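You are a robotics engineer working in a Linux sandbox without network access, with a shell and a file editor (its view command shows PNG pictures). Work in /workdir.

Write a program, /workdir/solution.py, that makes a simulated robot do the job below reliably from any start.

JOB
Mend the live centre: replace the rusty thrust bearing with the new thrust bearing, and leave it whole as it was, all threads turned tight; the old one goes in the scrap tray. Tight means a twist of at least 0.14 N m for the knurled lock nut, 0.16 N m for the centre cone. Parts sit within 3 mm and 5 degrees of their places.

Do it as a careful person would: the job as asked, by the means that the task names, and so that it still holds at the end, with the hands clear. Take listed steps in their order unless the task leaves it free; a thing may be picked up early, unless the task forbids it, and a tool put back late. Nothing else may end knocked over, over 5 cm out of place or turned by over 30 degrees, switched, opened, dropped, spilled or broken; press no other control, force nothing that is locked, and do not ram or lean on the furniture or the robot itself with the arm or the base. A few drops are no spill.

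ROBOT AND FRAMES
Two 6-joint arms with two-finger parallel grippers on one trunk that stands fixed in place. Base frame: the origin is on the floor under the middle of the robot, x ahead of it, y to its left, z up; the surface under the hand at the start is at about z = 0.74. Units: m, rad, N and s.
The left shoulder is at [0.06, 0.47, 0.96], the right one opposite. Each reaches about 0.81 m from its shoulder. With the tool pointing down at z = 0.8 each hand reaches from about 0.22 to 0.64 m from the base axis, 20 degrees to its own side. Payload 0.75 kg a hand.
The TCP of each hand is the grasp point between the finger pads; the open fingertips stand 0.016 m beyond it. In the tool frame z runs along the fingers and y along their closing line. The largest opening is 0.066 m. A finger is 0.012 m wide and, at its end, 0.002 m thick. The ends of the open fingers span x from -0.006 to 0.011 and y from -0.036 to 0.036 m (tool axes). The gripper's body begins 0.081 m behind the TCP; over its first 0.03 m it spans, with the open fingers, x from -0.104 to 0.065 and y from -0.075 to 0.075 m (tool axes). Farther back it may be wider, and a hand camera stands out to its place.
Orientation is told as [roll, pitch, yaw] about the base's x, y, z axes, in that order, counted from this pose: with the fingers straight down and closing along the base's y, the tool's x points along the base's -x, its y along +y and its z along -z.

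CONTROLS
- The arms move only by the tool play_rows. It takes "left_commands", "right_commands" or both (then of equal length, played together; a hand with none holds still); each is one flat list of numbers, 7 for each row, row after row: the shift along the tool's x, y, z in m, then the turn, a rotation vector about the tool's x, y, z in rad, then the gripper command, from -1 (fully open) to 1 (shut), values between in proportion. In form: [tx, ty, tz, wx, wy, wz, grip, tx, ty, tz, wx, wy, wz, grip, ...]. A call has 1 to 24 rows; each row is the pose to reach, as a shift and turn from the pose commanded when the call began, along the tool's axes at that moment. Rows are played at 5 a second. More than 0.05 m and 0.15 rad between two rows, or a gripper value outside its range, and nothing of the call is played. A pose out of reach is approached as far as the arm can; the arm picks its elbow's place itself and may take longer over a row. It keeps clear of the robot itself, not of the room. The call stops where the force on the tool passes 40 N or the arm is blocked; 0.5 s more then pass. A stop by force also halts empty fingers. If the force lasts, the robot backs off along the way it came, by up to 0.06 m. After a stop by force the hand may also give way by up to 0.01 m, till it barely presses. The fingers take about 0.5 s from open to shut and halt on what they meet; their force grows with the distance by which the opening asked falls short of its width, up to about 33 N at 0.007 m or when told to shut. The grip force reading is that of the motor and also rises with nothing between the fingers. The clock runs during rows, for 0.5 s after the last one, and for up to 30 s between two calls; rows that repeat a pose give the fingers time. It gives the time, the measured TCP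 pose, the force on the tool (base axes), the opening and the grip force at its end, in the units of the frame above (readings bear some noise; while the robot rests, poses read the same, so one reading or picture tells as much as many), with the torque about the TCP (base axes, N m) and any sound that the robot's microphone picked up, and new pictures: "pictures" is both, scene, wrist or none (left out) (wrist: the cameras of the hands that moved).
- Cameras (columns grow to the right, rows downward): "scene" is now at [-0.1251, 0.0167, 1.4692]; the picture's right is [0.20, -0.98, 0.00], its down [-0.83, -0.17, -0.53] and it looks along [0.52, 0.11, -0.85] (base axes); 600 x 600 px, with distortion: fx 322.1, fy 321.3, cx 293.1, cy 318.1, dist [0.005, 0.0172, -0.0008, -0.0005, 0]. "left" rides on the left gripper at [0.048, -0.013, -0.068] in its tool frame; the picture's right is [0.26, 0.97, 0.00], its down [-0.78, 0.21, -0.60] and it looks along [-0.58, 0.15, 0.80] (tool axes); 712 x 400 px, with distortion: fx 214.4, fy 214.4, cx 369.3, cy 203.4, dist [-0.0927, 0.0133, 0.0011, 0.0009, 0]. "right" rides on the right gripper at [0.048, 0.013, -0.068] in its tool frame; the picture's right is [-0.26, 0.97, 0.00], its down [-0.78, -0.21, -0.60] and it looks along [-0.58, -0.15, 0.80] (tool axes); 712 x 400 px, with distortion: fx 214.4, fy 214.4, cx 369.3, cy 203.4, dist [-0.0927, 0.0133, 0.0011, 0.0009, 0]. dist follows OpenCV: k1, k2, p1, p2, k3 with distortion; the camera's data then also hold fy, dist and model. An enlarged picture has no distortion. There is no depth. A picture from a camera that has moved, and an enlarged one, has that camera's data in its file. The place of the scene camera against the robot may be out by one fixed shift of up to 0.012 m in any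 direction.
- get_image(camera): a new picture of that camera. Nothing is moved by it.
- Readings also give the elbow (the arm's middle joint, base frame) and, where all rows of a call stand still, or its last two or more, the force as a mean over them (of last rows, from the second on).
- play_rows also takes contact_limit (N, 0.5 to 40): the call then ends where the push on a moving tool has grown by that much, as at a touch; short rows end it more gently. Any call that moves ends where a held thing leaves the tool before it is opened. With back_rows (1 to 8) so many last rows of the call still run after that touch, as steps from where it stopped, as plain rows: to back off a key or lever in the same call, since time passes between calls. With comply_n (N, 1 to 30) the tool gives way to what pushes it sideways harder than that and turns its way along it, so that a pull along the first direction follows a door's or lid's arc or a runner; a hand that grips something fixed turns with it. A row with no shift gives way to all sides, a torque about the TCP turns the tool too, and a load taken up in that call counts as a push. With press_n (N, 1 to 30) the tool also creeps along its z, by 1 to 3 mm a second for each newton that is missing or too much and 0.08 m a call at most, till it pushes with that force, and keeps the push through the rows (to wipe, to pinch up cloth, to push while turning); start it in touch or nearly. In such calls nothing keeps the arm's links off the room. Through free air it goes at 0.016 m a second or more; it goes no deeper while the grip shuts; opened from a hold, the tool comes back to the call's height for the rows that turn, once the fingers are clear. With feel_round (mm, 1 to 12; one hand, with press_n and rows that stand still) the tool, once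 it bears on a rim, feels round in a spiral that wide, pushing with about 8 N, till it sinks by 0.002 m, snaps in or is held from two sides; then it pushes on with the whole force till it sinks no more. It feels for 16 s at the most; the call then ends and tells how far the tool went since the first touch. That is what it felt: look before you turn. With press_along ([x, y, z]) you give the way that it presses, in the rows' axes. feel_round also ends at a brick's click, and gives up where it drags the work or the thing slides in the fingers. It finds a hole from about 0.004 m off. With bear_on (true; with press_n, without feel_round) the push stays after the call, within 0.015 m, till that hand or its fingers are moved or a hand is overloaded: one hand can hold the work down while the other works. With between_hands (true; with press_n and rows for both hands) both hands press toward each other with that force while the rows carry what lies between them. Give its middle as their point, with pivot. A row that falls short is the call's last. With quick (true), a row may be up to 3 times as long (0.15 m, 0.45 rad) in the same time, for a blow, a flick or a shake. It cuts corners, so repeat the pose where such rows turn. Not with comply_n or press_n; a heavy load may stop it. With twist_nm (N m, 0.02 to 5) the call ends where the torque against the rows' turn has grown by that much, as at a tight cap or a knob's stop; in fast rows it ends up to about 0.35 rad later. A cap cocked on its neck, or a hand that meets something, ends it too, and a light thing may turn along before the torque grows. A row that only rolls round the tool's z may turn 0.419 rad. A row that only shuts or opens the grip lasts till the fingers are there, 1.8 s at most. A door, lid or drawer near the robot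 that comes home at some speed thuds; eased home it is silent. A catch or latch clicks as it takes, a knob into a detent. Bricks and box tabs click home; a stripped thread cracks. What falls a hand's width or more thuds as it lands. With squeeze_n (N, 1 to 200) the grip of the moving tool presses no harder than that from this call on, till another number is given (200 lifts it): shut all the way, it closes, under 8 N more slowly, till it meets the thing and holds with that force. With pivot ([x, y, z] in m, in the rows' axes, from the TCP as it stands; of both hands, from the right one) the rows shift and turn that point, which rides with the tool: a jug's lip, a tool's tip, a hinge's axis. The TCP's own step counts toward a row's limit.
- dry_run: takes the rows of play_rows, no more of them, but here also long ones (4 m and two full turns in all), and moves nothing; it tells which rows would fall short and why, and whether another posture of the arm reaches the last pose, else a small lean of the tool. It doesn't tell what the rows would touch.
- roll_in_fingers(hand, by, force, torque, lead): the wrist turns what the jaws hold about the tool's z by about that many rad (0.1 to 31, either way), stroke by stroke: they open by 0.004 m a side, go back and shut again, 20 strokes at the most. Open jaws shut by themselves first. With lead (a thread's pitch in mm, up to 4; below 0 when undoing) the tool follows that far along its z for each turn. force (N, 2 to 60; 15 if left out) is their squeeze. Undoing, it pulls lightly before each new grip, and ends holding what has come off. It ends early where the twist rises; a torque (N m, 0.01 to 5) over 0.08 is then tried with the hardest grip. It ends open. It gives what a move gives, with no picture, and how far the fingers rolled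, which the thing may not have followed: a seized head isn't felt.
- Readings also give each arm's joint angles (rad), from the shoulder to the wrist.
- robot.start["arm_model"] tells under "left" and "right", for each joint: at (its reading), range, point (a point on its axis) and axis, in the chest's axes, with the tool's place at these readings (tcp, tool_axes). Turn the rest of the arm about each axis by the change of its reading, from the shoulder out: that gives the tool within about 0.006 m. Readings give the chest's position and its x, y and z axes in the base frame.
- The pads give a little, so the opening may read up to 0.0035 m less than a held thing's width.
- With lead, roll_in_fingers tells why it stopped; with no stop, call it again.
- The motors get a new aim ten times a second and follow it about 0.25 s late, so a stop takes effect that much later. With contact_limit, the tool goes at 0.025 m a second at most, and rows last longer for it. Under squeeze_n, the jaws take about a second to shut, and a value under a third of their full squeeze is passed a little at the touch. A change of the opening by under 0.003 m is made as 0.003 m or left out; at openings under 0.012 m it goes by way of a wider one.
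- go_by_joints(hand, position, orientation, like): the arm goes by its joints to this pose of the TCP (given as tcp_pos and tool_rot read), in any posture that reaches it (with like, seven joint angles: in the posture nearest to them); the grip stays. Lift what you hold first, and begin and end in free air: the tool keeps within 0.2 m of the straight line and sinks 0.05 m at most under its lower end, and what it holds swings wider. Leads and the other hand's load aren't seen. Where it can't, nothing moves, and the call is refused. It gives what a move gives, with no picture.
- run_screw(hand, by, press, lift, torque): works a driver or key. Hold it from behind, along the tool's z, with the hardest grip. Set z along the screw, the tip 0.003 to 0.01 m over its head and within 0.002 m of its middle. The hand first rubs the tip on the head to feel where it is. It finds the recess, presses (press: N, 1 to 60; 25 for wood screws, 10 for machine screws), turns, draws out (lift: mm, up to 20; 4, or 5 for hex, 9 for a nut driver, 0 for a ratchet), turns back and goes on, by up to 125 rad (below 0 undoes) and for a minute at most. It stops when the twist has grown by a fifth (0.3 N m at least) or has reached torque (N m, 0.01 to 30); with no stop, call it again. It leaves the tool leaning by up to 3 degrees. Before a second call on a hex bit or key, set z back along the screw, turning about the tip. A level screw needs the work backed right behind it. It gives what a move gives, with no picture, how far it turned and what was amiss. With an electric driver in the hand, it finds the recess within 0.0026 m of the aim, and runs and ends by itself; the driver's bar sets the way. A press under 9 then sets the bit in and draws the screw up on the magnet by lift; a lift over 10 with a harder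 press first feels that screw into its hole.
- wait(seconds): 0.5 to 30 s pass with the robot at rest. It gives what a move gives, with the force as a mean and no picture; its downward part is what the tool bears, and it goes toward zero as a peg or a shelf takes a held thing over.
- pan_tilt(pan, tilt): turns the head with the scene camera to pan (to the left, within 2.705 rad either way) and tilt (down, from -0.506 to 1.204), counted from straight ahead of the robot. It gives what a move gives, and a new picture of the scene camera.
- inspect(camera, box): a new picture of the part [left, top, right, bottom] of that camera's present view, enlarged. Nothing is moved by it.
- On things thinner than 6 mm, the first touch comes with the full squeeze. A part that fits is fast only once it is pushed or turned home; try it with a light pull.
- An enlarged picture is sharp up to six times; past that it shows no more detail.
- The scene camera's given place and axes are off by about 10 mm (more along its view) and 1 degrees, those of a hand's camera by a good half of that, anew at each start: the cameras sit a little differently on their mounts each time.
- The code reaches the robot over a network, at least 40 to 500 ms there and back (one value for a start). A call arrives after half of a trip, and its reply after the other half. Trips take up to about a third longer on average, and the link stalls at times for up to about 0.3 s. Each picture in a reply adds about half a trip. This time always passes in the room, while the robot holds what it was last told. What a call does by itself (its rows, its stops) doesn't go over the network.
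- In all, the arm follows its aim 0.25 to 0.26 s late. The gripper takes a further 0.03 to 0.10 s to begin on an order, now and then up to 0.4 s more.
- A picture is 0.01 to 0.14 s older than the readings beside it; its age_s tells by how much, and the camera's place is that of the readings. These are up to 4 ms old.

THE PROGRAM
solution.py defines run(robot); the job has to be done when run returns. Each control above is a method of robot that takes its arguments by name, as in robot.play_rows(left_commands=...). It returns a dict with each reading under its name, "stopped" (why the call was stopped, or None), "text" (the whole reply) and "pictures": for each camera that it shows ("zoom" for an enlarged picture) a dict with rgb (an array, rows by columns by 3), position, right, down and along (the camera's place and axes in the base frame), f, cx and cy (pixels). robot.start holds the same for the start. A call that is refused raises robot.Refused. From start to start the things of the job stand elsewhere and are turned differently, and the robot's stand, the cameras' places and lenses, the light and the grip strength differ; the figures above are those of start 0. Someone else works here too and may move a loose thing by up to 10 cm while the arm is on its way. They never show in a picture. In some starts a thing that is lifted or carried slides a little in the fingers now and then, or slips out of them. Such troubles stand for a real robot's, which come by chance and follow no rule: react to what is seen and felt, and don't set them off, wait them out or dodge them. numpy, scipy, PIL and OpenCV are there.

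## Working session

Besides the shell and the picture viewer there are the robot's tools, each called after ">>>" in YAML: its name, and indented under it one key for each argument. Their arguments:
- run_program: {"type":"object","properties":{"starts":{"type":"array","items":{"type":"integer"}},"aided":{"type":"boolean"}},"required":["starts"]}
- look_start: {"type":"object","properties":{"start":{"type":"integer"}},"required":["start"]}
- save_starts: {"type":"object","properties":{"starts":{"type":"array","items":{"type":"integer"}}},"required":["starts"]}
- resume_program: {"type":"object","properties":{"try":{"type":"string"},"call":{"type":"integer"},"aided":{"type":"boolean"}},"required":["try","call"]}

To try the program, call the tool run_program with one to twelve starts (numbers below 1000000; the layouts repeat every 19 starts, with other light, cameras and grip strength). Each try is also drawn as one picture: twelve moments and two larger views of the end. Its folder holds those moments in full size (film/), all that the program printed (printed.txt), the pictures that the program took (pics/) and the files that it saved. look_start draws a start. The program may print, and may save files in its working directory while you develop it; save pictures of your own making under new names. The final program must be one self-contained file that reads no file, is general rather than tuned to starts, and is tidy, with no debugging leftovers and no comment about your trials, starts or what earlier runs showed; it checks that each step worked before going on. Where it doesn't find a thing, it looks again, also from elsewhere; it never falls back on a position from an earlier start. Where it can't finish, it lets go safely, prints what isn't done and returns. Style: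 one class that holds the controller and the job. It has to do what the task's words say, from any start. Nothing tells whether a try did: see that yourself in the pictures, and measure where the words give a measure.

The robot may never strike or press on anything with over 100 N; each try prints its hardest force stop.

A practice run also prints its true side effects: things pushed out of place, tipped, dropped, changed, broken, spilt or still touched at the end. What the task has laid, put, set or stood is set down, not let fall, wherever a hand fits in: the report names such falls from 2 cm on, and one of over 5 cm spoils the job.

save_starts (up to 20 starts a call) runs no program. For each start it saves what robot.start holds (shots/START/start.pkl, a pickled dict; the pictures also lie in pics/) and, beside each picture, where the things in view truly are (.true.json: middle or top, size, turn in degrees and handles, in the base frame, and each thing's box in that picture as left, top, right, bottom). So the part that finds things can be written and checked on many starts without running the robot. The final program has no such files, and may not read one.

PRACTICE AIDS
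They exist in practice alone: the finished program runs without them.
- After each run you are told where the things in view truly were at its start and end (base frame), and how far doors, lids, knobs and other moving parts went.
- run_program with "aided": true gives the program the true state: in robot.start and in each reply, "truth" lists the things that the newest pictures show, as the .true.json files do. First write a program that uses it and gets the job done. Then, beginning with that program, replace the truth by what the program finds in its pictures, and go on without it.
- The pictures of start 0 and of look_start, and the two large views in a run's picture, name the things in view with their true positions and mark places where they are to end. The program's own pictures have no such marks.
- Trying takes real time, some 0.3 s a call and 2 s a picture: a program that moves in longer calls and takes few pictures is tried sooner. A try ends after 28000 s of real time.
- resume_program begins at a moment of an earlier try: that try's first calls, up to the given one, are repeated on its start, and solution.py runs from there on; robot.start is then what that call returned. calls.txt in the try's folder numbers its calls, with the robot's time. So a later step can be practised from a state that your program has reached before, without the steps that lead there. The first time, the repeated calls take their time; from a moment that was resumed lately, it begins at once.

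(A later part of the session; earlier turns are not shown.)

```bash
cd /workdir; ls; wc -l dev/*.py; cat dev/core.py
```

```text
dev
pics
runs
shots
solution.py
start0
   63 dev/base.py
   62 dev/cam.py
  374 dev/core.py
   20 dev/e1.py
   15 dev/e2.py
   19 dev/e3.py
   23 dev/e4.py
   54 dev/e5.py
   25 dev/e6.py
   35 dev/e7.py
   45 dev/hooks.py
   10 dev/kin.py
   13 dev/mont.py
   13 dev/res.py
  771 total
"""Replace the thrust bearing of a live centre."""
import itertools
from collections import namedtuple
from types import SimpleNamespace

import cv2
import numpy as np
from scipy import ndimage
from scipy.optimize import least_squares
from scipy.spatial.transform import Rotation

UP = np.array([0.0, 0.0, 1.0])
FINGERS_DOWN = np.diag([-1.0, 1.0, -1.0])
JOINTS = [0, 1, 3, 4, 5, 6]
FULL_OPENING = 0.066
FINGERTIP = 0.016
TABLE = 0.74
SCREWS = np.array([[x, y, 0.015] for x in (-0.038, 0.038) for y in (-0.053, 0.053)])
MOUNT_SPREAD = np.array([0.006] * 3 + [0.008] * 3)
PLAY_SPREAD = np.array([0.003, 0.0015, 0.0015, 0.005, 0.005, 0.005])


def turn(vector):
    return cv2.Rodrigues(np.asarray(vector, float))[0]


def turn_vector(matrix):
    return Rotation.from_matrix(matrix).as_rotvec()


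def frame(position=(0, 0, 0), axes=np.eye(3)):
    pose = np.eye(4)
    pose[:3, :3], pose[:3, 3] = axes, position
    return pose


def nudge(pose, twist):
    """The pose shifted, and turned about its own origin, along the outer axes."""
    return frame(pose[:3, 3] + twist[:3], turn(twist[3:]) @ pose[:3, :3])


def apply(pose, points):
    return np.asarray(points) @ pose[:3, :3].T + pose[:3, 3]


def inverse(pose):
    return frame(-pose[:3, 3] @ pose[:3, :3], pose[:3, :3].T)


def upright(position, yaw=0.0, lean=0.0):
    """A tool pose with level closing line; a positive lean points the fingers away from the camera's side."""
    return frame(position, turn(UP * yaw) @ turn([0, -lean, 0]) @ FINGERS_DOWN)


def camera_pose(picture):
    u, _, v = np.linalg.svd(np.array([picture['right'], picture['down'], picture['along']]).T)
    return frame(picture['position'], u @ v)


def project(view, points, pose=None):
    local = apply(inverse(view.pose if pose is None else pose), points)
    return local[..., :2] / np.maximum(local[..., 2:], 1e-3) * view.f + view.centre


def sample(image, pixels):
    flat = pixels.reshape(-1, 2)
    out = [ndimage.map_coordinates(layer, flat.T[::-1], order=1, cval=np.nan)
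           for layer in np.atleast_3d(image).transpose(2, 0, 1)]
    return np.stack(out, -1).reshape(pixels.shape[:-1] + image.shape[2:])


def normals(view, points, tangents, pose=None):
    pixels = project(view, points, pose)
    along = project(view, points + 1e-4 * tangents, pose) - pixels
    along /= np.linalg.norm(along, axis=-1, keepdims=True) + 1e-12
    return pixels, along[..., ::-1] * [-1, 1]


def top_view(view, centre, half, step):
    """The picture laid onto the level plane through centre; columns run along x, rows along y."""
    ticks = np.arange(-int(half / step), int(half / step) + 1) * step
    points = np.stack(np.meshgrid(ticks, ticks, [0.0]), -1)[:, :, 0] + centre
    pixels = project(view, points).astype(np.float32)
    return cv2.remap(view.rgb, pixels, None, cv2.INTER_CUBIC), points


class Unfinished(Exception):
    """A step of the job could not be done."""


class LiveCentreRepair:
    def __init__(self, robot):
        self.robot = robot
        self.state = robot.start
        self.model = robot.start['arm_model']
        self.lenses = {name: dict(picture, size=picture['rgb'].shape[1::-1], rgb=None)
                       for name, picture in robot.start['pictures'].items()}
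        hands = ('left', 'right')
        self.reading = {hand: self.read_pose(hand) for hand in hands}
        self.nominal_mount = {hand: inverse(self.reading[hand]) @ camera_pose(self.lenses[hand]) for hand in hands}
        self.mount_error = {hand: np.zeros(6) for hand in hands}
        self.joint_error = {hand: np.zeros(6) for hand in hands}
        self.play = {hand: np.zeros(6) for hand in hands}
        self.grip = {hand: -1.0 for hand in hands}
        self.scene_error = np.zeros(6)
        self.plate = None

    # ---------------------------------------------------------------- arm model

    def call(self, control, **arguments):
        reply = getattr(self.robot, control)(**arguments)
        if 'left_tcp_pos' in reply:
            self.state = reply
            self.reading = {hand: self.read_pose(hand) for hand in self.reading}
        return reply

    def read_pose(self, hand):
        axes = Rotation.from_euler('xyz', self.state[hand + '_tool_rot']).as_matrix() @ FINGERS_DOWN
        return frame(self.state[hand + '_tcp_pos'], axes)

    def jacobian(self, hand):
        model, angles = self.model[hand], self.state[hand + '_joint angles']
        chain = frame(self.state['chest position'], np.array(self.state['chest axes']).T)
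        columns = []
        for joint in JOINTS:
            axis, point = np.array(model['axis'][joint]), np.array(model['point'][joint])
            direction = chain[:3, :3] @ axis
            columns.append(np.r_[np.cross(direction, self.reading[hand][:3, 3] - apply(chain, point)), direction])
            rotation = turn(axis * (angles[joint] - model['at'][joint]))
            chain = chain @ frame(point - rotation @ point, rotation)
        return np.array(columns).T

    def tool(self, hand):
        """Best estimate of where the tool truly is."""
        return nudge(self.reading[hand], self.jacobian(hand) @ (self.joint_error[hand] + self.play[hand]))

    def mount(self, hand, error=None):
        return nudge(self.nominal_mount[hand], self.mount_error[hand] if error is None else error)

    def opening(self, hand):
        return self.state[hand + '_gripper_width']

    # ---------------------------------------------------------------- motion

    def rows(self, hand, steps, **options):
        """Play twists (base axes, from the present pose) as rows."""
        axes = self.tool(hand)[:3, :3]
        commands = [float(value) for step in steps for value in (*step[:3] @ axes, *step[3:] @ axes, self.grip[hand])]
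        return self.call('play_rows', **{hand + '_commands': commands}, **options)

    def shift(self, hand, by, spin=(0, 0, 0), step=0.025, **options):
        twist = np.r_[by, spin].astype(float)
        count = int(np.ceil(max(np.linalg.norm(twist[:3]) / step, np.linalg.norm(twist[3:]) / 0.095, 1)))
        calls = -(-count // 24)
        share = np.linspace(0, 1, -(-count // calls) + 1)[1:]
        share = share * share * (3 - 2 * share)
        for _ in range(calls):
            reply = self.rows(hand, np.outer(share, twist / calls), **options)
            if reply['stopped']:
                break
        return reply

    def offset(self, hand, goal):
        tool = self.tool(hand)
        return np.r_[goal[:3, 3] - tool[:3, 3], turn_vector(goal[:3, :3] @ tool[:3, :3].T)]

    def move(self, hand, goal, **options):
        twist = self.offset(hand, goal)
        return self.shift(hand, twist[:3], twist[3:], **options)

    def hop(self, hand, twist):
        """Correct the pose by way of a rise, so that each joint's friction always ends on the same side."""
        if np.linalg.norm(twist[:3]) > 0.02 or np.linalg.norm(twist[3:]) > 0.12:
            return self.shift(hand, twist[:3], twist[3:])
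        jacobian = self.jacobian(hand)
        joints = np.linalg.solve(jacobian.T @ jacobian + 1e-4 * np.eye(6), jacobian[2] * 0.02)
        joints[0] = 0.009
        joints[1] = min(joints[1], -0.02) if joints[1] < 0.005 else max(joints[1], 0.02)
        rise = jacobian @ joints
        return self.rows(hand, [0.5 * (twist + rise), twist + rise] + [twist + rise * s ** 2 for s in np.linspace(1, 0, 12)])

    def set_opening(self, hand, width, squeeze=200):
        self.grip[hand] = float(np.clip(1 - 2 * width / FULL_OPENING, -1, 1))
        return self.rows(hand, [np.zeros(6)] * 2, squeeze_n=squeeze)

    # ---------------------------------------------------------------- cameras

    def look(self, camera, points, margin=8):
        """An enlarged picture that holds the given points."""
        lens = self.lenses[camera]
        if camera == 'scene':
            pose = nudge(camera_pose(lens), self.scene_error)
        else:
            pose = self.tool(camera) @ self.mount(camera)
        local = apply(inverse(pose), points)
        flat = np.clip(local[:, :2] / np.maximum(local[:, 2:], 1e-3), -2, 2)
        radius = np.minimum((flat ** 2).sum(1, keepdims=True), 4)
        k1, k2 = lens.get('dist', (0, 0))[:2]
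        pixels = flat * (1 + k1 * radius + k2 * radius ** 2) * lens['f'] + [lens['cx'], lens['cy']]
        size = np.array(lens['size'])
        half = np.minimum(np.maximum(np.ptp(pixels, axis=0) / 2 + margin, size / 12), size / 2)
        middle = np.clip((pixels.min(0) + pixels.max(0)) / 2, half, size - half)
        box = [int(round(value)) for value in (*(middle - half), *(middle + half))]
        picture = self.call('inspect', camera=camera, box=box)['pictures']['zoom']
        view = SimpleNamespace(camera=camera, rgb=picture['rgb'], f=picture['f'],
                               centre=np.array([picture['cx'], picture['cy']]))
        if camera == 'scene':
            view.reading = camera_pose(picture)
            view.pose = nudge(view.reading, self.scene_error)
        else:
            view.reading = self.reading[camera] = camera_pose(picture) @ inverse(self.nominal_mount[camera])
            view.jacobian = self.jacobian(camera)
            view.pose = self.tool(camera) @ self.mount(camera)
        return view

    @staticmethod
    def finger_outline(opening):
        """Points and directions of the fingertips' edges as a hand camera sees them, in the tool frame."""
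        points, tangents = [], []
        for side in (-1, 1):
            near = np.array([0.0084, side * opening / 2, FINGERTIP])
            far = np.array([-0.0017, side * opening / 2, FINGERTIP])
            outer = near + [0, side * 0.0015, 0]
            for start, end in ((outer + 0.014 * np.array([0.195, side * 0.451, -1]), outer), (near, far),
                               (far, far + 0.014 * np.array([-0.361, side * 0.101, -1]))):
                points += [start + share * (end - start) for share in np.linspace(0.12, 0.88, 9)]
                tangents += [side * (end - start) / np.linalg.norm(end - start)] * 9
        return np.array(points), np.array(tangents)

    def calibrate_mount(self, hand):
        """Find how the hand's camera sits on its mount, from the outline of the fingers."""
        shots = []
        for width in (0.02, FULL_OPENING):
            self.set_opening(hand, width)
            points, tangents = self.finger_outline(self.opening(hand))
            view = self.look(hand, apply(self.tool(hand), self.finger_outline(0.06)[0]), margin=32)
            grey = np.log(view.rgb.astype(np.float32).mean(2) + 20)
            shots.append((view, grey, points, tangents))
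        grid = np.stack(np.meshgrid(*[np.linspace(-0.018, 0.018, 25)] * 3), -1).reshape(-1, 3)
        contrast = 0
        for view, grey, points, tangents in shots:
            _, across = normals(view, points, tangents, self.nominal_mount[hand])
            pixels = project(view, points - grid[:, None], self.nominal_mount[hand])
            soft = cv2.GaussianBlur(grey, (0, 0), 3)
            contrast = contrast + np.nan_to_num(sample(soft, pixels + 5 * across) - sample(soft, pixels - 5 * across)).mean(1)
        error = np.r_[grid[contrast.argmax()], 0, 0, 0]
        for reach in (10, 5, 3):
            edges = []
            for view, grey, points, tangents in shots:
                pixels, across = normals(view, points, tangents, self.mount(hand, error))
                ticks = np.arange(-reach, reach + 0.1, 0.25)
                profile = sample(np.exp(grey), pixels[:, None] + ticks[:, None] * across[:, None])
                slope = np.nan_to_num(ndimage.gaussian_filter1d(profile, 3, axis=1, order=1, mode='nearest'))
                seen = slope.max(1) > 1.5
                edges.append((view, points[seen], (pixels + ticks[slope.argmax(1), None] * across)[seen], across[seen]))

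            def misfit(error):
                return np.concatenate([((project(view, points, self.mount(hand, error)) - found) * across).sum(1)
                                       for view, points, found, across in edges])

            error = least_squares(lambda e: np.r_[misfit(e) / 0.7, e / MOUNT_SPREAD], error,
                                  loss='soft_l1', x_scale=MOUNT_SPREAD).x
        self.mount_error[hand] = error
        self.dbg('mount', hand, error[:3] * 1e3, np.degrees(error[3:]), (np.abs(misfit(error)) < 1).sum())
        return (np.abs(misfit(error)) < 1).sum() > 60

    @staticmethod
    def screw_heads(view, centre, half=0.11):
        """Places, on the level of centre, of whole bright screw heads with a dark socket."""
        step = 0.0003
        image, points = top_view(view, centre, half, step)
        grey = cv2.GaussianBlur(image.astype(np.float32).mean(2), (0, 0), 1.2)
        level = np.log(grey + 12)
        ring = np.zeros((23, 23), np.uint8)
        cv2.circle(ring, (11, 11), 10, 1)
        response = cv2.GaussianBlur(cv2.erode(level, ring) - level, (0, 0), 1.0)
        rows, columns = np.nonzero((response == cv2.dilate(response, np.ones((15, 15)))) & (response > 0.3))
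        y, x = np.mgrid[-15:16, -15:16]
        radius = np.hypot(x, y)
        heads = []
        for place in np.c_[columns, rows].astype(float):
            for _ in range(3):
                patch = cv2.getRectSubPix(grey, (31, 31), tuple(place))
                rim = patch[(radius > 9.5) & (radius < 12.5)]
                dark, bright = patch[radius < 2].mean(), np.median(rim)
                weight = np.clip((0.65 - (patch - dark) / max(bright - dark, 1)) / 0.4, 0, 1) * (radius < 10) + 1e-9
                place += [(weight * x).sum() / weight.sum(), (weight * y).sum() / weight.sum()]
            if np.percentile(rim, 3) > dark + 0.62 * (bright - dark) and 25 < weight.sum() < 200:
                heads.append(points[0, 0] + np.r_[place * step, 0])
        return np.reshape(heads, (-1, 3))

    def match_screws(self, view, slack):
        """Note in the view which screws of the base plate it shows, and where."""
        expected = apply(self.plate, SCREWS)
        heads = self.screw_heads(view, expected.mean(0), 0.075 + slack)
        best = (0, 0, [], [])
        for head, screw in itertools.product(heads, expected):
            apart = np.linalg.norm(head - screw)
            if apart < slack:
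                gaps = np.linalg.norm(expected[:, None] + head - screw - heads, axis=2)
                which = np.nonzero(gaps.min(1) < 0.002 + slack / 6)[0]
                if (len(which), -apart) > best[:2]:
                    best = (len(which), -apart, which, heads[gaps.argmin(1)[which]])
        view.screws = SCREWS[best[2]]
        view.pixels = project(view, np.reshape(best[3], (-1, 3)))
        return best[0]

    def look_at_plate(self, camera, slack=0.012):
        corners = apply(self.plate, SCREWS + np.sign(SCREWS) * [slack + 0.006, slack + 0.006, 0])
        view = self.look(camera, corners, margin=2)
        self.match_screws(view, slack)
        return view

    def screw_misfit(self, view, plate, joints, mount):
        pose = nudge(view.reading, view.jacobian @ joints) @ mount
        return (project(view, apply(plate, view.screws), pose) - view.pixels).ravel() / 0.2

    def calibrate_joints(self, hand, views, move_plate):
        """Fit the joints' offsets, and the mount once more, to several views of the plate's screws."""
        first = self.mount_error[hand]
        spread = np.r_[[0.0004] * 3, [0.004] * 3, [0.02] * 6, [0.02 if move_plate else 1e-5] * 3,
                       np.tile(PLAY_SPREAD, len(views))]
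        lever = np.array([0, 0, FINGERTIP]) - self.mount(hand)[:3, 3]

        def unpack(x):
            x = x * spread
            mount_error = first + np.r_[x[:3] - np.cross(x[3:6], lever), x[3:6]]
            return mount_error, x[6:12], nudge(self.plate, np.r_[x[12:14], 0, 0, 0, x[14]]), x[15:].reshape(-1, 6)

        def misfit(x):
            mount_error, joints, plate, plays = unpack(x)
            mount = self.mount(hand, mount_error)
            return np.concatenate([self.screw_misfit(view, plate, joints + play, mount)
                                   for view, play in zip(views, plays)] + [x])

        fit = least_squares(misfit, np.zeros(len(spread)), loss='soft_l1', f_scale=2, max_nfev=30)
        self.mount_error[hand], self.joint_error[hand], self.plate, plays = unpack(fit.x)
        self.play[hand] = plays[-1]
        self.dbg('joints', hand, self.mount_error[hand][:3] * 1e3, np.degrees(self.mount_error[hand][3:]), np.degrees(self.joint_error[hand]), self.plate[:3, 3], turn_vector(self.plate[:3, :3])[2], fit.cost, [len(v.screws) for v in views])

    def locate(self, hand):
        """Take up the joints' present play from a view of the plate."""
        view = self.look_at_plate(hand)
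        if len(view.screws):
            mount = self.mount(hand)
            spread = np.r_[PLAY_SPREAD[0], 0.004, 0.004, 1.5 * PLAY_SPREAD[3:]]
            fit = least_squares(lambda x: np.r_[self.screw_misfit(view, self.plate, self.joint_error[hand] + x * spread, mount), x],
                                self.play[hand] / spread, loss='soft_l1', f_scale=2)
            self.play[hand] = fit.x * spread
            view.pose = self.tool(hand) @ mount
            self.dbg('  locate', len(view.screws), np.degrees(self.play[hand]).round(2), round(fit.cost, 1))
        return view

    def align(self, hand, goal, tolerance=0.0005, tries=5):
        """Bring the tool to a pose near the spindle, judged by the plate's screws."""
        for attempt in range(tries + 1):
            self.locate(hand)
            twist = self.offset(hand, goal)
            self.dbg('  align', (twist[:3] * 1e3).round(1), np.degrees(twist[3:]).round(1))
            if attempt and np.linalg.norm(twist[:2]) < tolerance and abs(twist[2]) < 0.0012 and np.linalg.norm(twist[3:5]) < 0.012:
                return True
            if attempt < tries:
                self.hop(hand, twist)
        return np.linalg.norm(twist[:2]) < 3 * tolerance

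    def spin(self, hand, angle, rise=0.0, pace=0.35, **options):
        """Turn the tool about its own axis; positive is clockwise seen from above."""
        count = int(np.ceil(abs(angle) / pace))
        commands = [float(value) for k in range(1, count + 1)
                    for value in (0, 0, -rise * k / count, 0, 0, angle * k / count, self.grip[hand])]
        return self.call('play_rows', **{hand + '_commands': commands}, **options)

    def dbg(self, *a):
        print(*a)
```

```bash
cd /workdir; cat dev/hooks.py; cat dev/mk.sh; cat dev/res.py; cat dev/e5.py; cat dev/e7.py; cat dev/cam.py; ls runs
```

```text
# ---- dev only
import pickle
np.set_printoptions(precision=4, suppress=True, linewidth=170)
class Tap:
    def __init__(s, robot):
        s._r = robot; s.start = robot.start; s.Refused = robot.Refused; s.log = []; s.n = 0; s.truth = {}; s.job = None
        s.rec('start', {}, robot.start)
    def rec(s, name, kw, r):
        d = {k: v for k, v in r.items() if k != 'pictures'}
        d['cams'] = {c: {k: v for k, v in p.items() if k != 'rgb'} for c, p in (r.get('pictures') or {}).items()}
        if s.job is not None: d['job'] = pickle.loads(pickle.dumps(s.snapshot()))
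        s.log.append((s.n, name, kw, d))
        for t in r.get('truth') or []:
            if 'centre' in t: s.truth[t['name']] = t
    def snapshot(s):
        return {k: v for k, v in s.job.__dict__.items() if k not in ('robot', 'state', 'views')}
    def save(s):
        pickle.dump(s.log, open('log.pkl', 'wb'))
    def __getattr__(s, name):
        def f(**kw):
            r = getattr(s._r, name)(**kw); s.n += 1; s.rec(name, kw, r)
            if r.get('stopped'): print(s.n, name, 'STOPPED', str(r['stopped'])[:110])
            return r
        return f
def show(j, tag='', h='left'):
    l = j.state; T = j.tool(h)
    print(j.robot.n, tag, 't', l['t'], T[:3, 3], np.degrees(Rotation.from_matrix(T[:3, :3] @ FINGERS_DOWN).as_euler('xyz')).round(1), 'F', l[h + '_force'], 'Tz', l[h + '_ft_torque'][2], 'w', l[h + '_gripper_width'], l[h + '_finger_force'])
def tr(j, name):
    t = j.robot.truth.get(name)
    if t: print('     truth', name, t['centre'], t['yaw'], t['tilt'])
    return t

def main(robot, go):
    tap = Tap(robot)
    if 'SNAP' in globals():
        import base64
        j = LiveCentreRepair.__new__(LiveCentreRepair); j.__dict__.update(pickle.loads(base64.b64decode(SNAP))); j.robot = tap
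        j.state = j.__dict__.pop('full_state'); tap.n = j.__dict__.pop('n0'); tap.truth.update(j.__dict__.pop('truth0')); tap.log[0] = (tap.n,) + tap.log[0][1:]
        j.reading = {h: j.read_pose(h) for h in j.reading}
    else: j = LiveCentreRepair(tap)
    tap.job = j
    try: go(j, tap)
    finally: tap.save()
def run(robot): main(robot, go)
#!/bin/bash
cat /workdir/dev/core.py /workdir/dev/hooks.py "$1" > /workdir/solution.py
#!/usr/bin/env python3
# res.py try call exp.py : build solution.py that resumes with the job state at that call
import sys,pickle,base64
run,call,exp=sys.argv[1],int(sys.argv[2]),sys.argv[3]
L=pickle.load(open(f'/workdir/runs/{run}/log.pkl','rb'))
nxt=[e for e in L if e[0]==call+1] or [L[-1]]; cur=[e for e in L if e[0]==call][0]
snap=dict(nxt[0][3]['job']); snap['grip']=cur[3]['job']['grip']
snap['full_state']={k:v for k,v in [e for e in L if e[0]<=call and 'left_tcp_pos' in e[3]][-1][3].items() if k not in('job','cams')}
snap['n0']=call; snap['truth0']={t['name']:t for e in L if e[0]<=call for t in (e[3].get('truth') or []) if 'centre' in t}
if 'model' not in snap:
    snap['model']=L[0][3]['arm_model']; snap['lenses']={k:dict(v,size=(600,600) if k=='scene' else (712,400)) for k,v in L[0][3]['cams'].items()}
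src=open('/workdir/dev/core.py').read()+open('/workdir/dev/hooks.py').read()+open(exp).read()+f'\nSNAP={base64.b64encode(pickle.dumps(snap))!r}\n'
open('/workdir/solution.py','w').write(src)
def run(robot):
    tap = Tap(robot); j = tap.job = LiveCentreRepair(tap)
    try: go(j, tap)
    finally: tap.save()
def go(j, tap):
    h = 'left'
    c = np.array(tap.truth['centre cone']['centre']); j.plate = frame([c[0], c[1], TABLE])
    j.move('right', upright([0.3, -0.35, 1.05]))
    j.move(h, upright([c[0] - 0.04, c[1], 0.98]))
    j.calibrate_mount(h)
    views = []
    for d, yaw, lean in (((-0.04, 0, 0.98), 0, 0), ((-0.03, 0.04, 0.97), -1.0, 0), ((0, 0.03, 0.955), -2.2, 0), ((-0.06, 0.06, 0.96), -0.8, 0.25), ((-0.03, -0.02, 0.96), 0.9, 0), ((-0.03, 0, 0.95), 0, 0)):
        j.move(h, upright([c[0] + d[0], c[1] + d[1], d[2]], yaw, lean)); views.append(j.look_at_plate(h, 0.035))
    j.calibrate_joints(h, views, False)
    def at(z, x=0.0): return upright([c[0] + x, c[1], z])
    def pic(name):
        j.look('scene', [c + [0.04, 0.04, 0.06], c - [0.04, 0.04, 0.06]]); return tr(j, name)
    def hand_pic():
        j.look(h, apply(j.tool(h), [[0.025, 0.028, 0.025], [-0.022, -0.028, 0], [-0.022, 0.028, 0], [0.025, -0.028, 0.025]]))
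    def unscrew(name, strokes, w):
        j.spin(h, 2.6)
        for k in range(strokes):
            j.set_opening(h, 0); show(j, 'shut')
            if k == 0:
                for i in range(6): j.spin(h, -0.08); show(j, 'break')
                j.spin(h, -4.0)
            else: j.spin(h, -4.48, rise=0.001)
            show(j, 'turned')
            z = j.tool(h)[2, 3]
            j.shift(h, UP * 0.03, step=0.004); show(j, 'pull'); pic(name)
            if j.tool(h)[2, 3] > z + 0.008: j.spin(h, 1.88); return
            j.shift(h, -UP * 0.03, step=0.01)
            j.set_opening(h, w); show(j, 'open'); j.spin(h, 4.48)
            if k % 2: j.align(h, frame([c[0], c[1], z], upright(c, -2.6)[:3, :3]), tries=1)
    def park(name, dx, dy, bottom, top):
        j.shift(h, UP * (top - j.tool(h)[2, 3]), step=0.006); show(j, 'lifted'); hand_pic(); j.locate(h); tr(j, name)
        j.move(h, upright([c[0] + dx, c[1] + dy, top])); j.move(h, upright([c[0] + dx, c[1] + dy, 0.744 + bottom + 0.02])); show(j, 'over'); hand_pic(); tr(j, name)
        j.shift(h, -UP * 0.04, step=0.003, contact_limit=5); show(j, 'down')
        j.set_opening(h, 0.06); j.shift(h, UP * 0.04)
        j.look(h, [[c[0] + dx + a, c[1] + dy + b, 0.75] for a in (-.04, .04) for b in (-.04, .04)]); tr(j, name)
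        j.shift(h, UP * (0.92 - j.tool(h)[2, 3]))
    j.move(h, at(0.93)); j.align(h, at(0.93), tries=1); j.move(h, at(0.855), step=0.01); j.align(h, at(0.853))
    unscrew('centre cone', 9, 0.06)
    park('centre cone', 0.045, 0.29, 0.04, 0.93)
    j.move(h, at(0.915)); j.align(h, at(0.915, 0.001), tries=1); j.set_opening(h, 0.048); j.move(h, at(0.884, 0.001), step=0.01); j.align(h, at(0.8825, 0.001)); hand_pic()
    unscrew('knurled lock nut', 14, 0.045)
    park('knurled lock nut', -0.05, 0.18, 0.019, 0.92)
    for name, zb, dx in (('sealed ball bearing', 0.8525, 0), ('brass spacer', 0.8385, 0.05), ('rusty thrust bearing', 0.8235, -0.05)):
        j.move(h, at(0.915, 0.002)); j.set_opening(h, 0.05); j.align(h, at(0.915, 0.002), tries=1); pic(name); j.move(h, at(zb + 0.02, 0.002), step=0.01); j.align(h, at(zb + 0.0185, 0.002)); hand_pic()
        j.set_opening(h, 0, 20); show(j, 'shut'); hand_pic(); tr(j, name)
        park(name, dx, 0.18 if name[0] != 'r' else 0.25, 0.0185, 0.92)
    j.move(h, at(0.915)); j.locate(h); pic('x')
    j.move(h, upright([c[0] - 0.09, c[1], 0.86], 0, 0.7)); j.locate(h); j.look(h, [c + [0.02, 0.03, 0.02], c - [0.02, 0.03, 0.07]])
    j.move(h, at(0.93, -0.05))
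def go(j, tap):
    h = 'left'; c = j.plate[:3, 3] + [0, 0, 0.125]
    def at(z, x=0.0): return upright([c[0] + x, c[1], z])
    def pic(name):
        j.look('scene', [c + [0.04, 0.04, 0.06], c - [0.04, 0.04, 0.06]]); return tr(j, name)
    def hand_pic():
        j.look(h, apply(j.tool(h), [[0.025, 0.028, 0.025], [-0.022, -0.028, 0], [-0.022, 0.028, 0], [0.025, -0.028, 0.025]]))
    def unscrew(name, strokes, w):
        j.spin(h, 2.6)
        for k in range(strokes):
            j.set_opening(h, 0); show(j, 'shut')
            j.spin(h, -4.48, rise=0.001)
            z = j.tool(h)[2, 3]
            r = j.shift(h, UP * 0.025, step=0.004, contact_limit=4); show(j, 'pull'); hand_pic(); tr(j, name)
            if not r['stopped']: j.spin(h, 1.88); return True
            j.set_opening(h, w); j.spin(h, 4.48)
            j.align(h, frame([c[0], c[1], 0.8825 + 0.001 * k], upright(c, -2.6)[:3, :3]), tries=1)
    def park(name, dx, dy, bottom, top):
        j.shift(h, UP * (top - j.tool(h)[2, 3]), step=0.006); show(j, 'lifted'); hand_pic(); j.locate(h); tr(j, name)
        if j.opening(h) < 0.01: raise Unfinished
        j.move(h, upright([c[0] + dx, c[1] + dy, top])); j.move(h, upright([c[0] + dx, c[1] + dy, 0.744 + bottom + 0.02])); show(j, 'over'); hand_pic(); tr(j, name)
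        j.shift(h, -UP * 0.04, step=0.003, contact_limit=4); show(j, 'down')
        j.set_opening(h, 0.048); j.shift(h, UP * 0.04)
        j.look(h, [[c[0] + dx + a, c[1] + dy + b, 0.75] for a in (-.04, .04) for b in (-.04, .04)]); tr(j, name)
        j.shift(h, UP * (0.92 - j.tool(h)[2, 3]))
    j.move(h, at(0.915)); j.set_opening(h, 0.048); j.align(h, at(0.915, 0.001), tries=1);  j.move(h, at(0.884, 0.001), step=0.01); j.align(h, at(0.8825, 0.001)); hand_pic()
    if not unscrew('knurled lock nut', 14, 0.045): return
    park('knurled lock nut', -0.05, 0.18, 0.019, 0.92)
    for name, zb, dx in (('sealed ball bearing', 0.8525, 0), ('brass spacer', 0.8385, 0.05), ('rusty thrust bearing', 0.8235, -0.05)):
        j.move(h, at(0.915, 0.002)); j.set_opening(h, 0.05); j.align(h, at(0.915, 0.002), tries=1); pic(name); j.move(h, at(zb + 0.02, 0.002), step=0.01); j.align(h, at(zb + 0.0185, 0.002)); hand_pic()
        j.set_opening(h, 0, 20); show(j, 'shut'); hand_pic(); tr(j, name)
        park(name, dx, 0.18 if name[0] != 'r' else 0.26, 0.0185, 0.92)
    j.move(h, at(0.915)); j.locate(h); pic('x')
    j.move(h, upright([c[0] - 0.09, c[1], 0.86], 0, 0.7)); j.locate(h); j.look(h, [c + [0.02, 0.03, 0.02], c - [0.02, 0.03, 0.07]])
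    j.move(h, at(0.93, -0.05))
import json,numpy as np,cv2,pickle
from PIL import Image
from scipy.spatial.transform import Rotation as Rot
np.set_printoptions(precision=4,suppress=True,linewidth=160)
def load(f):
    d=json.load(open(f[:-4]+'.json')); d['rgb']=np.array(Image.open(f).convert('RGB')); return d
def Rc(d):
    R=np.array([d['right'],d['down'],d['along']]).T; u,_,v=np.linalg.svd(R); return u@v
def K(d): return np.array([[d['f'],0,d['cx']],[0,d.get('fy',d['f']),d['cy']],[0,0,1.]])
def dist(d): return np.array(d.get('dist',[0]*5),float)
def rays(d,px):
    n=cv2.undistortPoints(np.array(px,float).reshape(-1,1,2),K(d),dist(d)).reshape(-1,2)
    return np.c_[n,np.ones(len(n))]@Rc(d).T
def hit(d,px,z):
    r=rays(d,px);p=np.array(d['position']);return p+r*((z-p[2])/r[:,2])[:,None]
def proj(d,P,R=None,p=None):
    R=Rc(d) if R is None else R; p=np.array(d['position']) if p is None else p
    return cv2.projectPoints((np.array(P,float).reshape(-1,3)-p)@R,np.zeros(3),np.zeros(3),K(d),dist(d))[0].reshape(-1,2)
import glob
def runlog(run):
    """list of (n,name,kw,reading,{cam:picture},last full reading)"""
    L=pickle.load(open(f'{run}/log.pkl','rb')); fs=sorted(f for f in glob.glob(f'{run}/pics/*.png'))
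    groups={}
    for f in fs:
        b=f.split('/')[-1][:-4]; groups.setdefault(int(b.split('_')[0]),{})[b.split('_')[1]]=f
    keys=sorted(groups); withp=[e for e in L if e[3]['cams']]; keys=keys[len(keys)-len(withp):]
    m={e[0]:groups[k] for e,k in zip(withp,keys)}; out=[]; last=None
    for n,name,kw,d in L:
        if 'left_tcp_pos' in d: last=d
        out.append((n,name,kw,d,m.get(n,{}),last))
    return out
DOWN = np.diag([-1., 1., -1.])
def rpy(r): return Rot.from_euler('xyz', r).as_matrix() @ DOWN
def rv(v): return Rot.from_rotvec(v).as_matrix()
def vec(R): return Rot.from_matrix(R).as_rotvec()
def rectify(d,c,z,half,res,R=None,p=None):
    n=int(half/res); g=np.arange(-n,n+1)*res; X,Y=np.meshgrid(g,g)
    R=Rc(d) if R is None else R; p=np.array(d['position']) if p is None else p
    q=(np.stack([X+c[0],Y+c[1],X*0+z],-1)-p)@R
    u=(d['cx']+d['f']*q[...,0]/q[...,2]).astype('f4'); v=(d['cy']+d['f']*q[...,1]/q[...,2]).astype('f4')
    return cv2.remap(d['rgb'],u,v,cv2.INTER_CUBIC),u,v
def screws(d,c,z=0.755,R=None,p=None):
    res=0.0003
    im,u,v=rectify(d,c,z,0.11,res,R,p)
    g=cv2.GaussianBlur(im.astype('f4').mean(2),(0,0),1.2); L=np.log(g+12)
    ring=None
    for a in np.arange(12)*np.pi/6:
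        s=cv2.warpAffine(L,np.array([[1,0,0.0031/res*np.cos(a)],[0,1,0.0031/res*np.sin(a)]]),L.shape[::-1])
        ring=s if ring is None else np.minimum(ring,s)
    r=cv2.GaussianBlur(ring-L,(0,0),1.0)
    ys,xs=np.nonzero((r==cv2.dilate(r,np.ones((15,15))))&(r>0.3))
    out=[]
    for y,x in zip(ys,xs):
        cx,cy=float(x),float(y); yy,xx=np.mgrid[-10:11,-10:11]; rr=np.hypot(xx,yy)
        for _ in range(3):
            P=cv2.getRectSubPix(g,(21,21),(cx,cy)); lo=P[rr<2].mean(); hi=np.median(P[(rr>8.5)&(rr<10.5)])
            w=np.clip(((lo+0.65*(hi-lo))-P)/(0.4*(hi-lo)+1e-6),0,1)*(rr<10)
            if w.sum()<1: break
            cx+=(w*xx).sum()/w.sum(); cy+=(w*yy).sum()/w.sum()
        n=(len(g)-1)/2
        out.append((c[0]+(cx-n)*res,c[1]+(cy-n)*res,cv2.getRectSubPix(u,(1,1),(cx,cy))[0,0],cv2.getRectSubPix(v,(1,1),(cx,cy))[0,0],r[y,x]))
    return np.array(out).reshape(-1,5),im
002_start0
003_start0
004_start0
005_start0
006_start0
007_start0
007_start12
007_start2
007_start5
008_start0
009_start0
009_start14
009_start3
010_start0
010_start14
011_start0
```

```bash
cd /workdir; grep -v -E "locate|align" runs/011_start0/printed.txt | cut -c1-190 | head -120; ls runs/011_start0/pics | wc -l; ls runs/011_start0
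```

```text
107 shut t 163.1 [0.4313 0.1309 0.8786] [  -0.    -0.  -148.5] F [1.7, -2.3, -0.3] Tz 0.01 w 0.0298 32.8
109 play_rows STOPPED stopped in row 4 (left hand): the force on the tool changed by as much as was asked; the commanded pose now li
109 pull t 167.8 [0.4301 0.1312 0.8801] [  0.2  -0.4 107.5] F [1.4, -1.4, 1.5] Tz -0.01 w 0.0252 32.9
     truth knurled lock nut [0.43, 0.13, 0.871] -90.0 0
116 shut t 177.4 [0.4287 0.1293 0.8834] [   0.3   -0.2 -149.4] F [1.7, -2.3, 1.8] Tz -0.05 w 0.0258 33.1
118 play_rows STOPPED stopped in row 5 (left hand): the force on the tool changed by as much as was asked; the commanded pose now li
118 pull t 182.1 [0.4292 0.1317 0.8844] [  0.3  -0.  106.9] F [1.9, -1.0, 5.0] Tz -0.06 w 0.0252 33.2
     truth knurled lock nut [0.43, 0.13, 0.872] 152.0 0
125 shut t 192.5 [0.4277 0.1285 0.8851] [   0.1   -0.1 -149.5] F [-1.8, 2.1, 4.2] Tz 0.02 w 0.0258 32.9
127 play_rows STOPPED stopped in row 4 (left hand): the force on the tool changed by as much as was asked; the commanded pose now li
127 pull t 197.2 [0.4291 0.1322 0.8862] [  0.1  -0.3 106.8] F [-0.6, 0.8, -1.9] Tz 0.0 w 0.0258 32.8
     truth knurled lock nut [0.43, 0.13, 0.873] 48.0 0
134 shut t 207.2 [0.4284 0.129  0.8884] [   0.    -0.1 -149.4] F [-5.3, 5.7, 2.9] Tz 0.03 w 0.0252 32.5
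136 play_rows STOPPED stopped in row 5 (left hand): the force on the tool changed by as much as was asked; the commanded pose now li
136 pull t 212.0 [0.4293 0.131  0.8895] [  0.1  -0.1 107.5] F [2.7, -1.3, 3.3] Tz -0.04 w 0.0252 33.2
     truth knurled lock nut [0.43, 0.13, 0.874] -57.0 0
143 shut t 222.6 [0.4291 0.1294 0.889 ] [   0.2   -0.  -149.3] F [-2.8, 1.8, 6.6] Tz 0.02 w 0.0258 32.4
145 play_rows STOPPED stopped in row 4 (left hand): the force on the tool changed by as much as was asked; the commanded pose now li
145 pull t 227.2 [0.4293 0.1305 0.8899] [  0.1   0.  107.2] F [2.1, -0.4, -1.4] Tz 0.01 w 0.0258 32.9
     truth knurled lock nut [0.43, 0.13, 0.875] -162.0 0
152 shut t 236.8 [0.4281 0.1286 0.8889] [   0.1    0.  -149.5] F [-3.0, 1.2, 2.6] Tz 0.05 w 0.0252 32.9
154 play_rows STOPPED stopped in row 5 (left hand): the force on the tool changed by as much as was asked; the commanded pose now li
154 pull t 241.5 [0.4294 0.1318 0.8899] [  0.1  -0.4 107.1] F [-1.1, 0.7, -1.8] Tz -0.02 w 0.0252 33.4
     truth knurled lock nut [0.43, 0.13, 0.876] 93.0 0
161 shut t 251.1 [0.429  0.1291 0.8903] [   0.1   -0.1 -149.4] F [-3.2, 3.0, 4.3] Tz -0.03 w 0.0258 32.7
163 play_rows STOPPED stopped in row 4 (left hand): the force on the tool changed by as much as was asked; the commanded pose now li
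163 pull t 255.8 [0.4294 0.1308 0.8914] [  0.1  -0.1 107.3] F [0.2, 1.4, -2.0] Tz -0.01 w 0.0258 33.2
     truth knurled lock nut [0.43, 0.13, 0.877] -10.0 0
170 shut t 265.4 [0.4283 0.129  0.892 ] [  -0.    -0.1 -149.3] F [-0.1, 0.0, 4.0] Tz -0.01 w 0.0252 32.8
172 play_rows STOPPED stopped in row 4 (left hand): the force on the tool changed by as much as was asked; the commanded pose now li
172 pull t 270.0 [0.4291 0.1313 0.8929] [  0.1  -0.2 107.5] F [1.5, 0.0, -0.8] Tz 0.02 w 0.0252 33.2
     truth knurled lock nut [0.43, 0.13, 0.878] -116.0 0
179 shut t 280.1 [0.4279 0.1288 0.8919] [   0.     0.1 -149.3] F [-1.8, 1.6, 2.4] Tz -0.01 w 0.0258 32.6
181 play_rows STOPPED stopped in row 4 (left hand): the force on the tool changed by as much as was asked; the commanded pose now li
181 pull t 284.7 [0.4291 0.1319 0.893 ] [  0.   -0.2 106.8] F [-0.6, 0.7, -1.3] Tz 0.0 w 0.0258 33.1
     truth knurled lock nut [0.43, 0.13, 0.879] 140.0 0
188 shut t 294.3 [0.4283 0.129  0.8934] [   0.1   -0.1 -149.3] F [-3.6, 3.2, 2.5] Tz 0.03 w 0.0252 32.8
190 play_rows STOPPED stopped in row 4 (left hand): the force on the tool changed by as much as was asked; the commanded pose now li
190 pull t 298.8 [0.4292 0.1312 0.8947] [  0.1  -0.2 107.7] F [-0.7, 1.2, 0.6] Tz 0.02 w 0.0252 32.9
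     truth knurled lock nut [0.43, 0.13, 0.881] 34.0 0
197 shut t 308.4 [0.4287 0.1286 0.8949] [   0.3    0.  -149.4] F [0.2, -0.4, 5.9] Tz -0.01 w 0.0258 33.4
199 pull t 313.6 [0.4277 0.132  0.9051] [  0.8  -1.2 107.4] F [0.5, -0.4, -4.0] Tz 0.02 w 0.0258 33.5
     truth knurled lock nut [0.428, 0.13, 0.89] -69.0 2
202 lifted t 316.6 [0.4278 0.1313 0.9143] [1.1 1.3 0.1] F [0.5, -1.5, -3.3] Tz -0.01 w 0.0258 32.9
     truth knurled lock nut [0.426, 0.132, 0.899] -176.0 1
206 over t 320.9 [0.3833 0.3064 0.7911] [-1.2 -0.9  0.1] F [1.0, -0.6, 0.2] Tz 0.02 w 0.0258 33.0
     truth knurled lock nut [0.38, 0.307, 0.777] -176.0 2
208 play_rows STOPPED stopped in row 10 (left hand): the force on the tool changed by as much as was asked; the commanded pose now l
208 down t 323.8 [0.3838 0.3055 0.7649] [-1.1 -0.9  0.1] F [0.2, 0.0, 2.6] Tz -0.06 w 0.0258 32.1
     truth knurled lock nut [0.38, 0.306, 0.751] -176.0 0
     truth sealed ball bearing [0.43, 0.13, 0.858] 65.0 0
232 shut t 357.3 [0.4307 0.1301 0.8684] [-0.   0.2 -0.2] F [-1.8, 1.9, 1.0] Tz -0.01 w 0.0309 18.8
     truth sealed ball bearing [0.43, 0.13, 0.858] 65.0 0
234 lifted t 359.8 [0.4284 0.133  0.9047] [ 1.1  1.4 -0.1] F [2.2, -1.3, -4.1] Tz 0.02 w 0.0309 18.7
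     truth sealed ball bearing [0.428, 0.133, 0.894] 65.0 2
238 over t 364.2 [0.4347 0.3065 0.7907] [-1.1 -1.2  0. ] F [1.2, -0.3, 2.6] Tz 0.0 w 0.0309 18.5
     truth sealed ball bearing [0.433, 0.306, 0.78] 65.0 2
240 play_rows STOPPED stopped in row 12 (left hand): the force on the tool changed by as much as was asked; the commanded pose now l
240 down t 367.3 [0.435  0.3066 0.7602] [-1.1 -1.3  0.1] F [-1.2, 0.1, 5.9] Tz 0.05 w 0.0311 18.6
     truth sealed ball bearing [0.433, 0.312, 0.749] 64.0 0
     truth brass spacer [0.43, 0.13, 0.845] 168.0 0
256 shut t 387.1 [0.431  0.1302 0.8536] [-0.2  0.3  0.1] F [1.2, -0.2, 2.1] Tz -0.03 w 0.0302 19.1
     truth brass spacer [0.43, 0.13, 0.845] 167.0 0
258 play_rows STOPPED stopped in row 5 (left hand): the held thing left the tool; the commanded pose is now the measured one
258 lifted t 389.2 [0.4276 0.1301 0.8616] [0.6 1.6 0. ] F [2.1, -2.3, 0.8] Tz 0.04 w 0.0214 18.8
     truth brass spacer [0.43, 0.13, 0.849] 163.0 0
261 play_rows STOPPED stopped in row 5 (left hand): the held thing left the tool; the commanded pose is now the measured one
262 over t 393.9 [0.4827 0.3101 0.7799] [-0.6  0.3  0.9] F [0.5, -0.6, 1.9] Tz 0.02 w 0.0 6.3
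     truth brass spacer [0.43, 0.13, 0.845] 68.0 0
264 play_rows STOPPED stopped in row 10 (left hand): the force on the tool changed by as much as was asked; the commanded pose now l
264 down t 396.5 [0.4821 0.3109 0.7601] [-0.5  0.5  0.9] F [-1.1, 1.2, -0.2] Tz 0.0 w 0.0 5.7
     truth brass spacer [0.43, 0.13, 0.845] 68.0 0
     truth rusty thrust bearing [0.43, 0.13, 0.831] 165.0 0
282 shut t 419.9 [0.4321 0.1303 0.8402] [-0.1  0.1  0.2] F [1.2, -0.4, 4.1] Tz 0.0 w 0.0304 18.9
     truth rusty thrust bearing [0.43, 0.13, 0.831] 165.0 0
284 lifted t 423.5 [0.4293 0.1332 0.9013] [1.3 1.5 0.5] F [2.2, -1.2, -3.0] Tz 0.03 w 0.0304 19.9
     truth rusty thrust bearing [0.427, 0.133, 0.891] 165.0 2
288 over t 428.5 [0.3871 0.3882 0.7885] [-1.1 -1.3  0.1] F [0.3, -0.3, 1.1] Tz 0.04 w 0.0304 19.7
     truth rusty thrust bearing [0.383, 0.388, 0.779] 165.0 2
290 play_rows STOPPED stopped in row 11 (left hand): the force on the tool changed by as much as was asked; the commanded pose now l
290 down t 431.4 [0.3868 0.3875 0.7603] [-1.  -1.1  0.1] F [0.4, 0.0, -0.4] Tz -0.02 w 0.0304 19.9
     truth rusty thrust bearing [0.383, 0.387, 0.751] 165.0 0
168
calls.txt
film
film.png
log.pkl
pics
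printed.txt
solution.py
```

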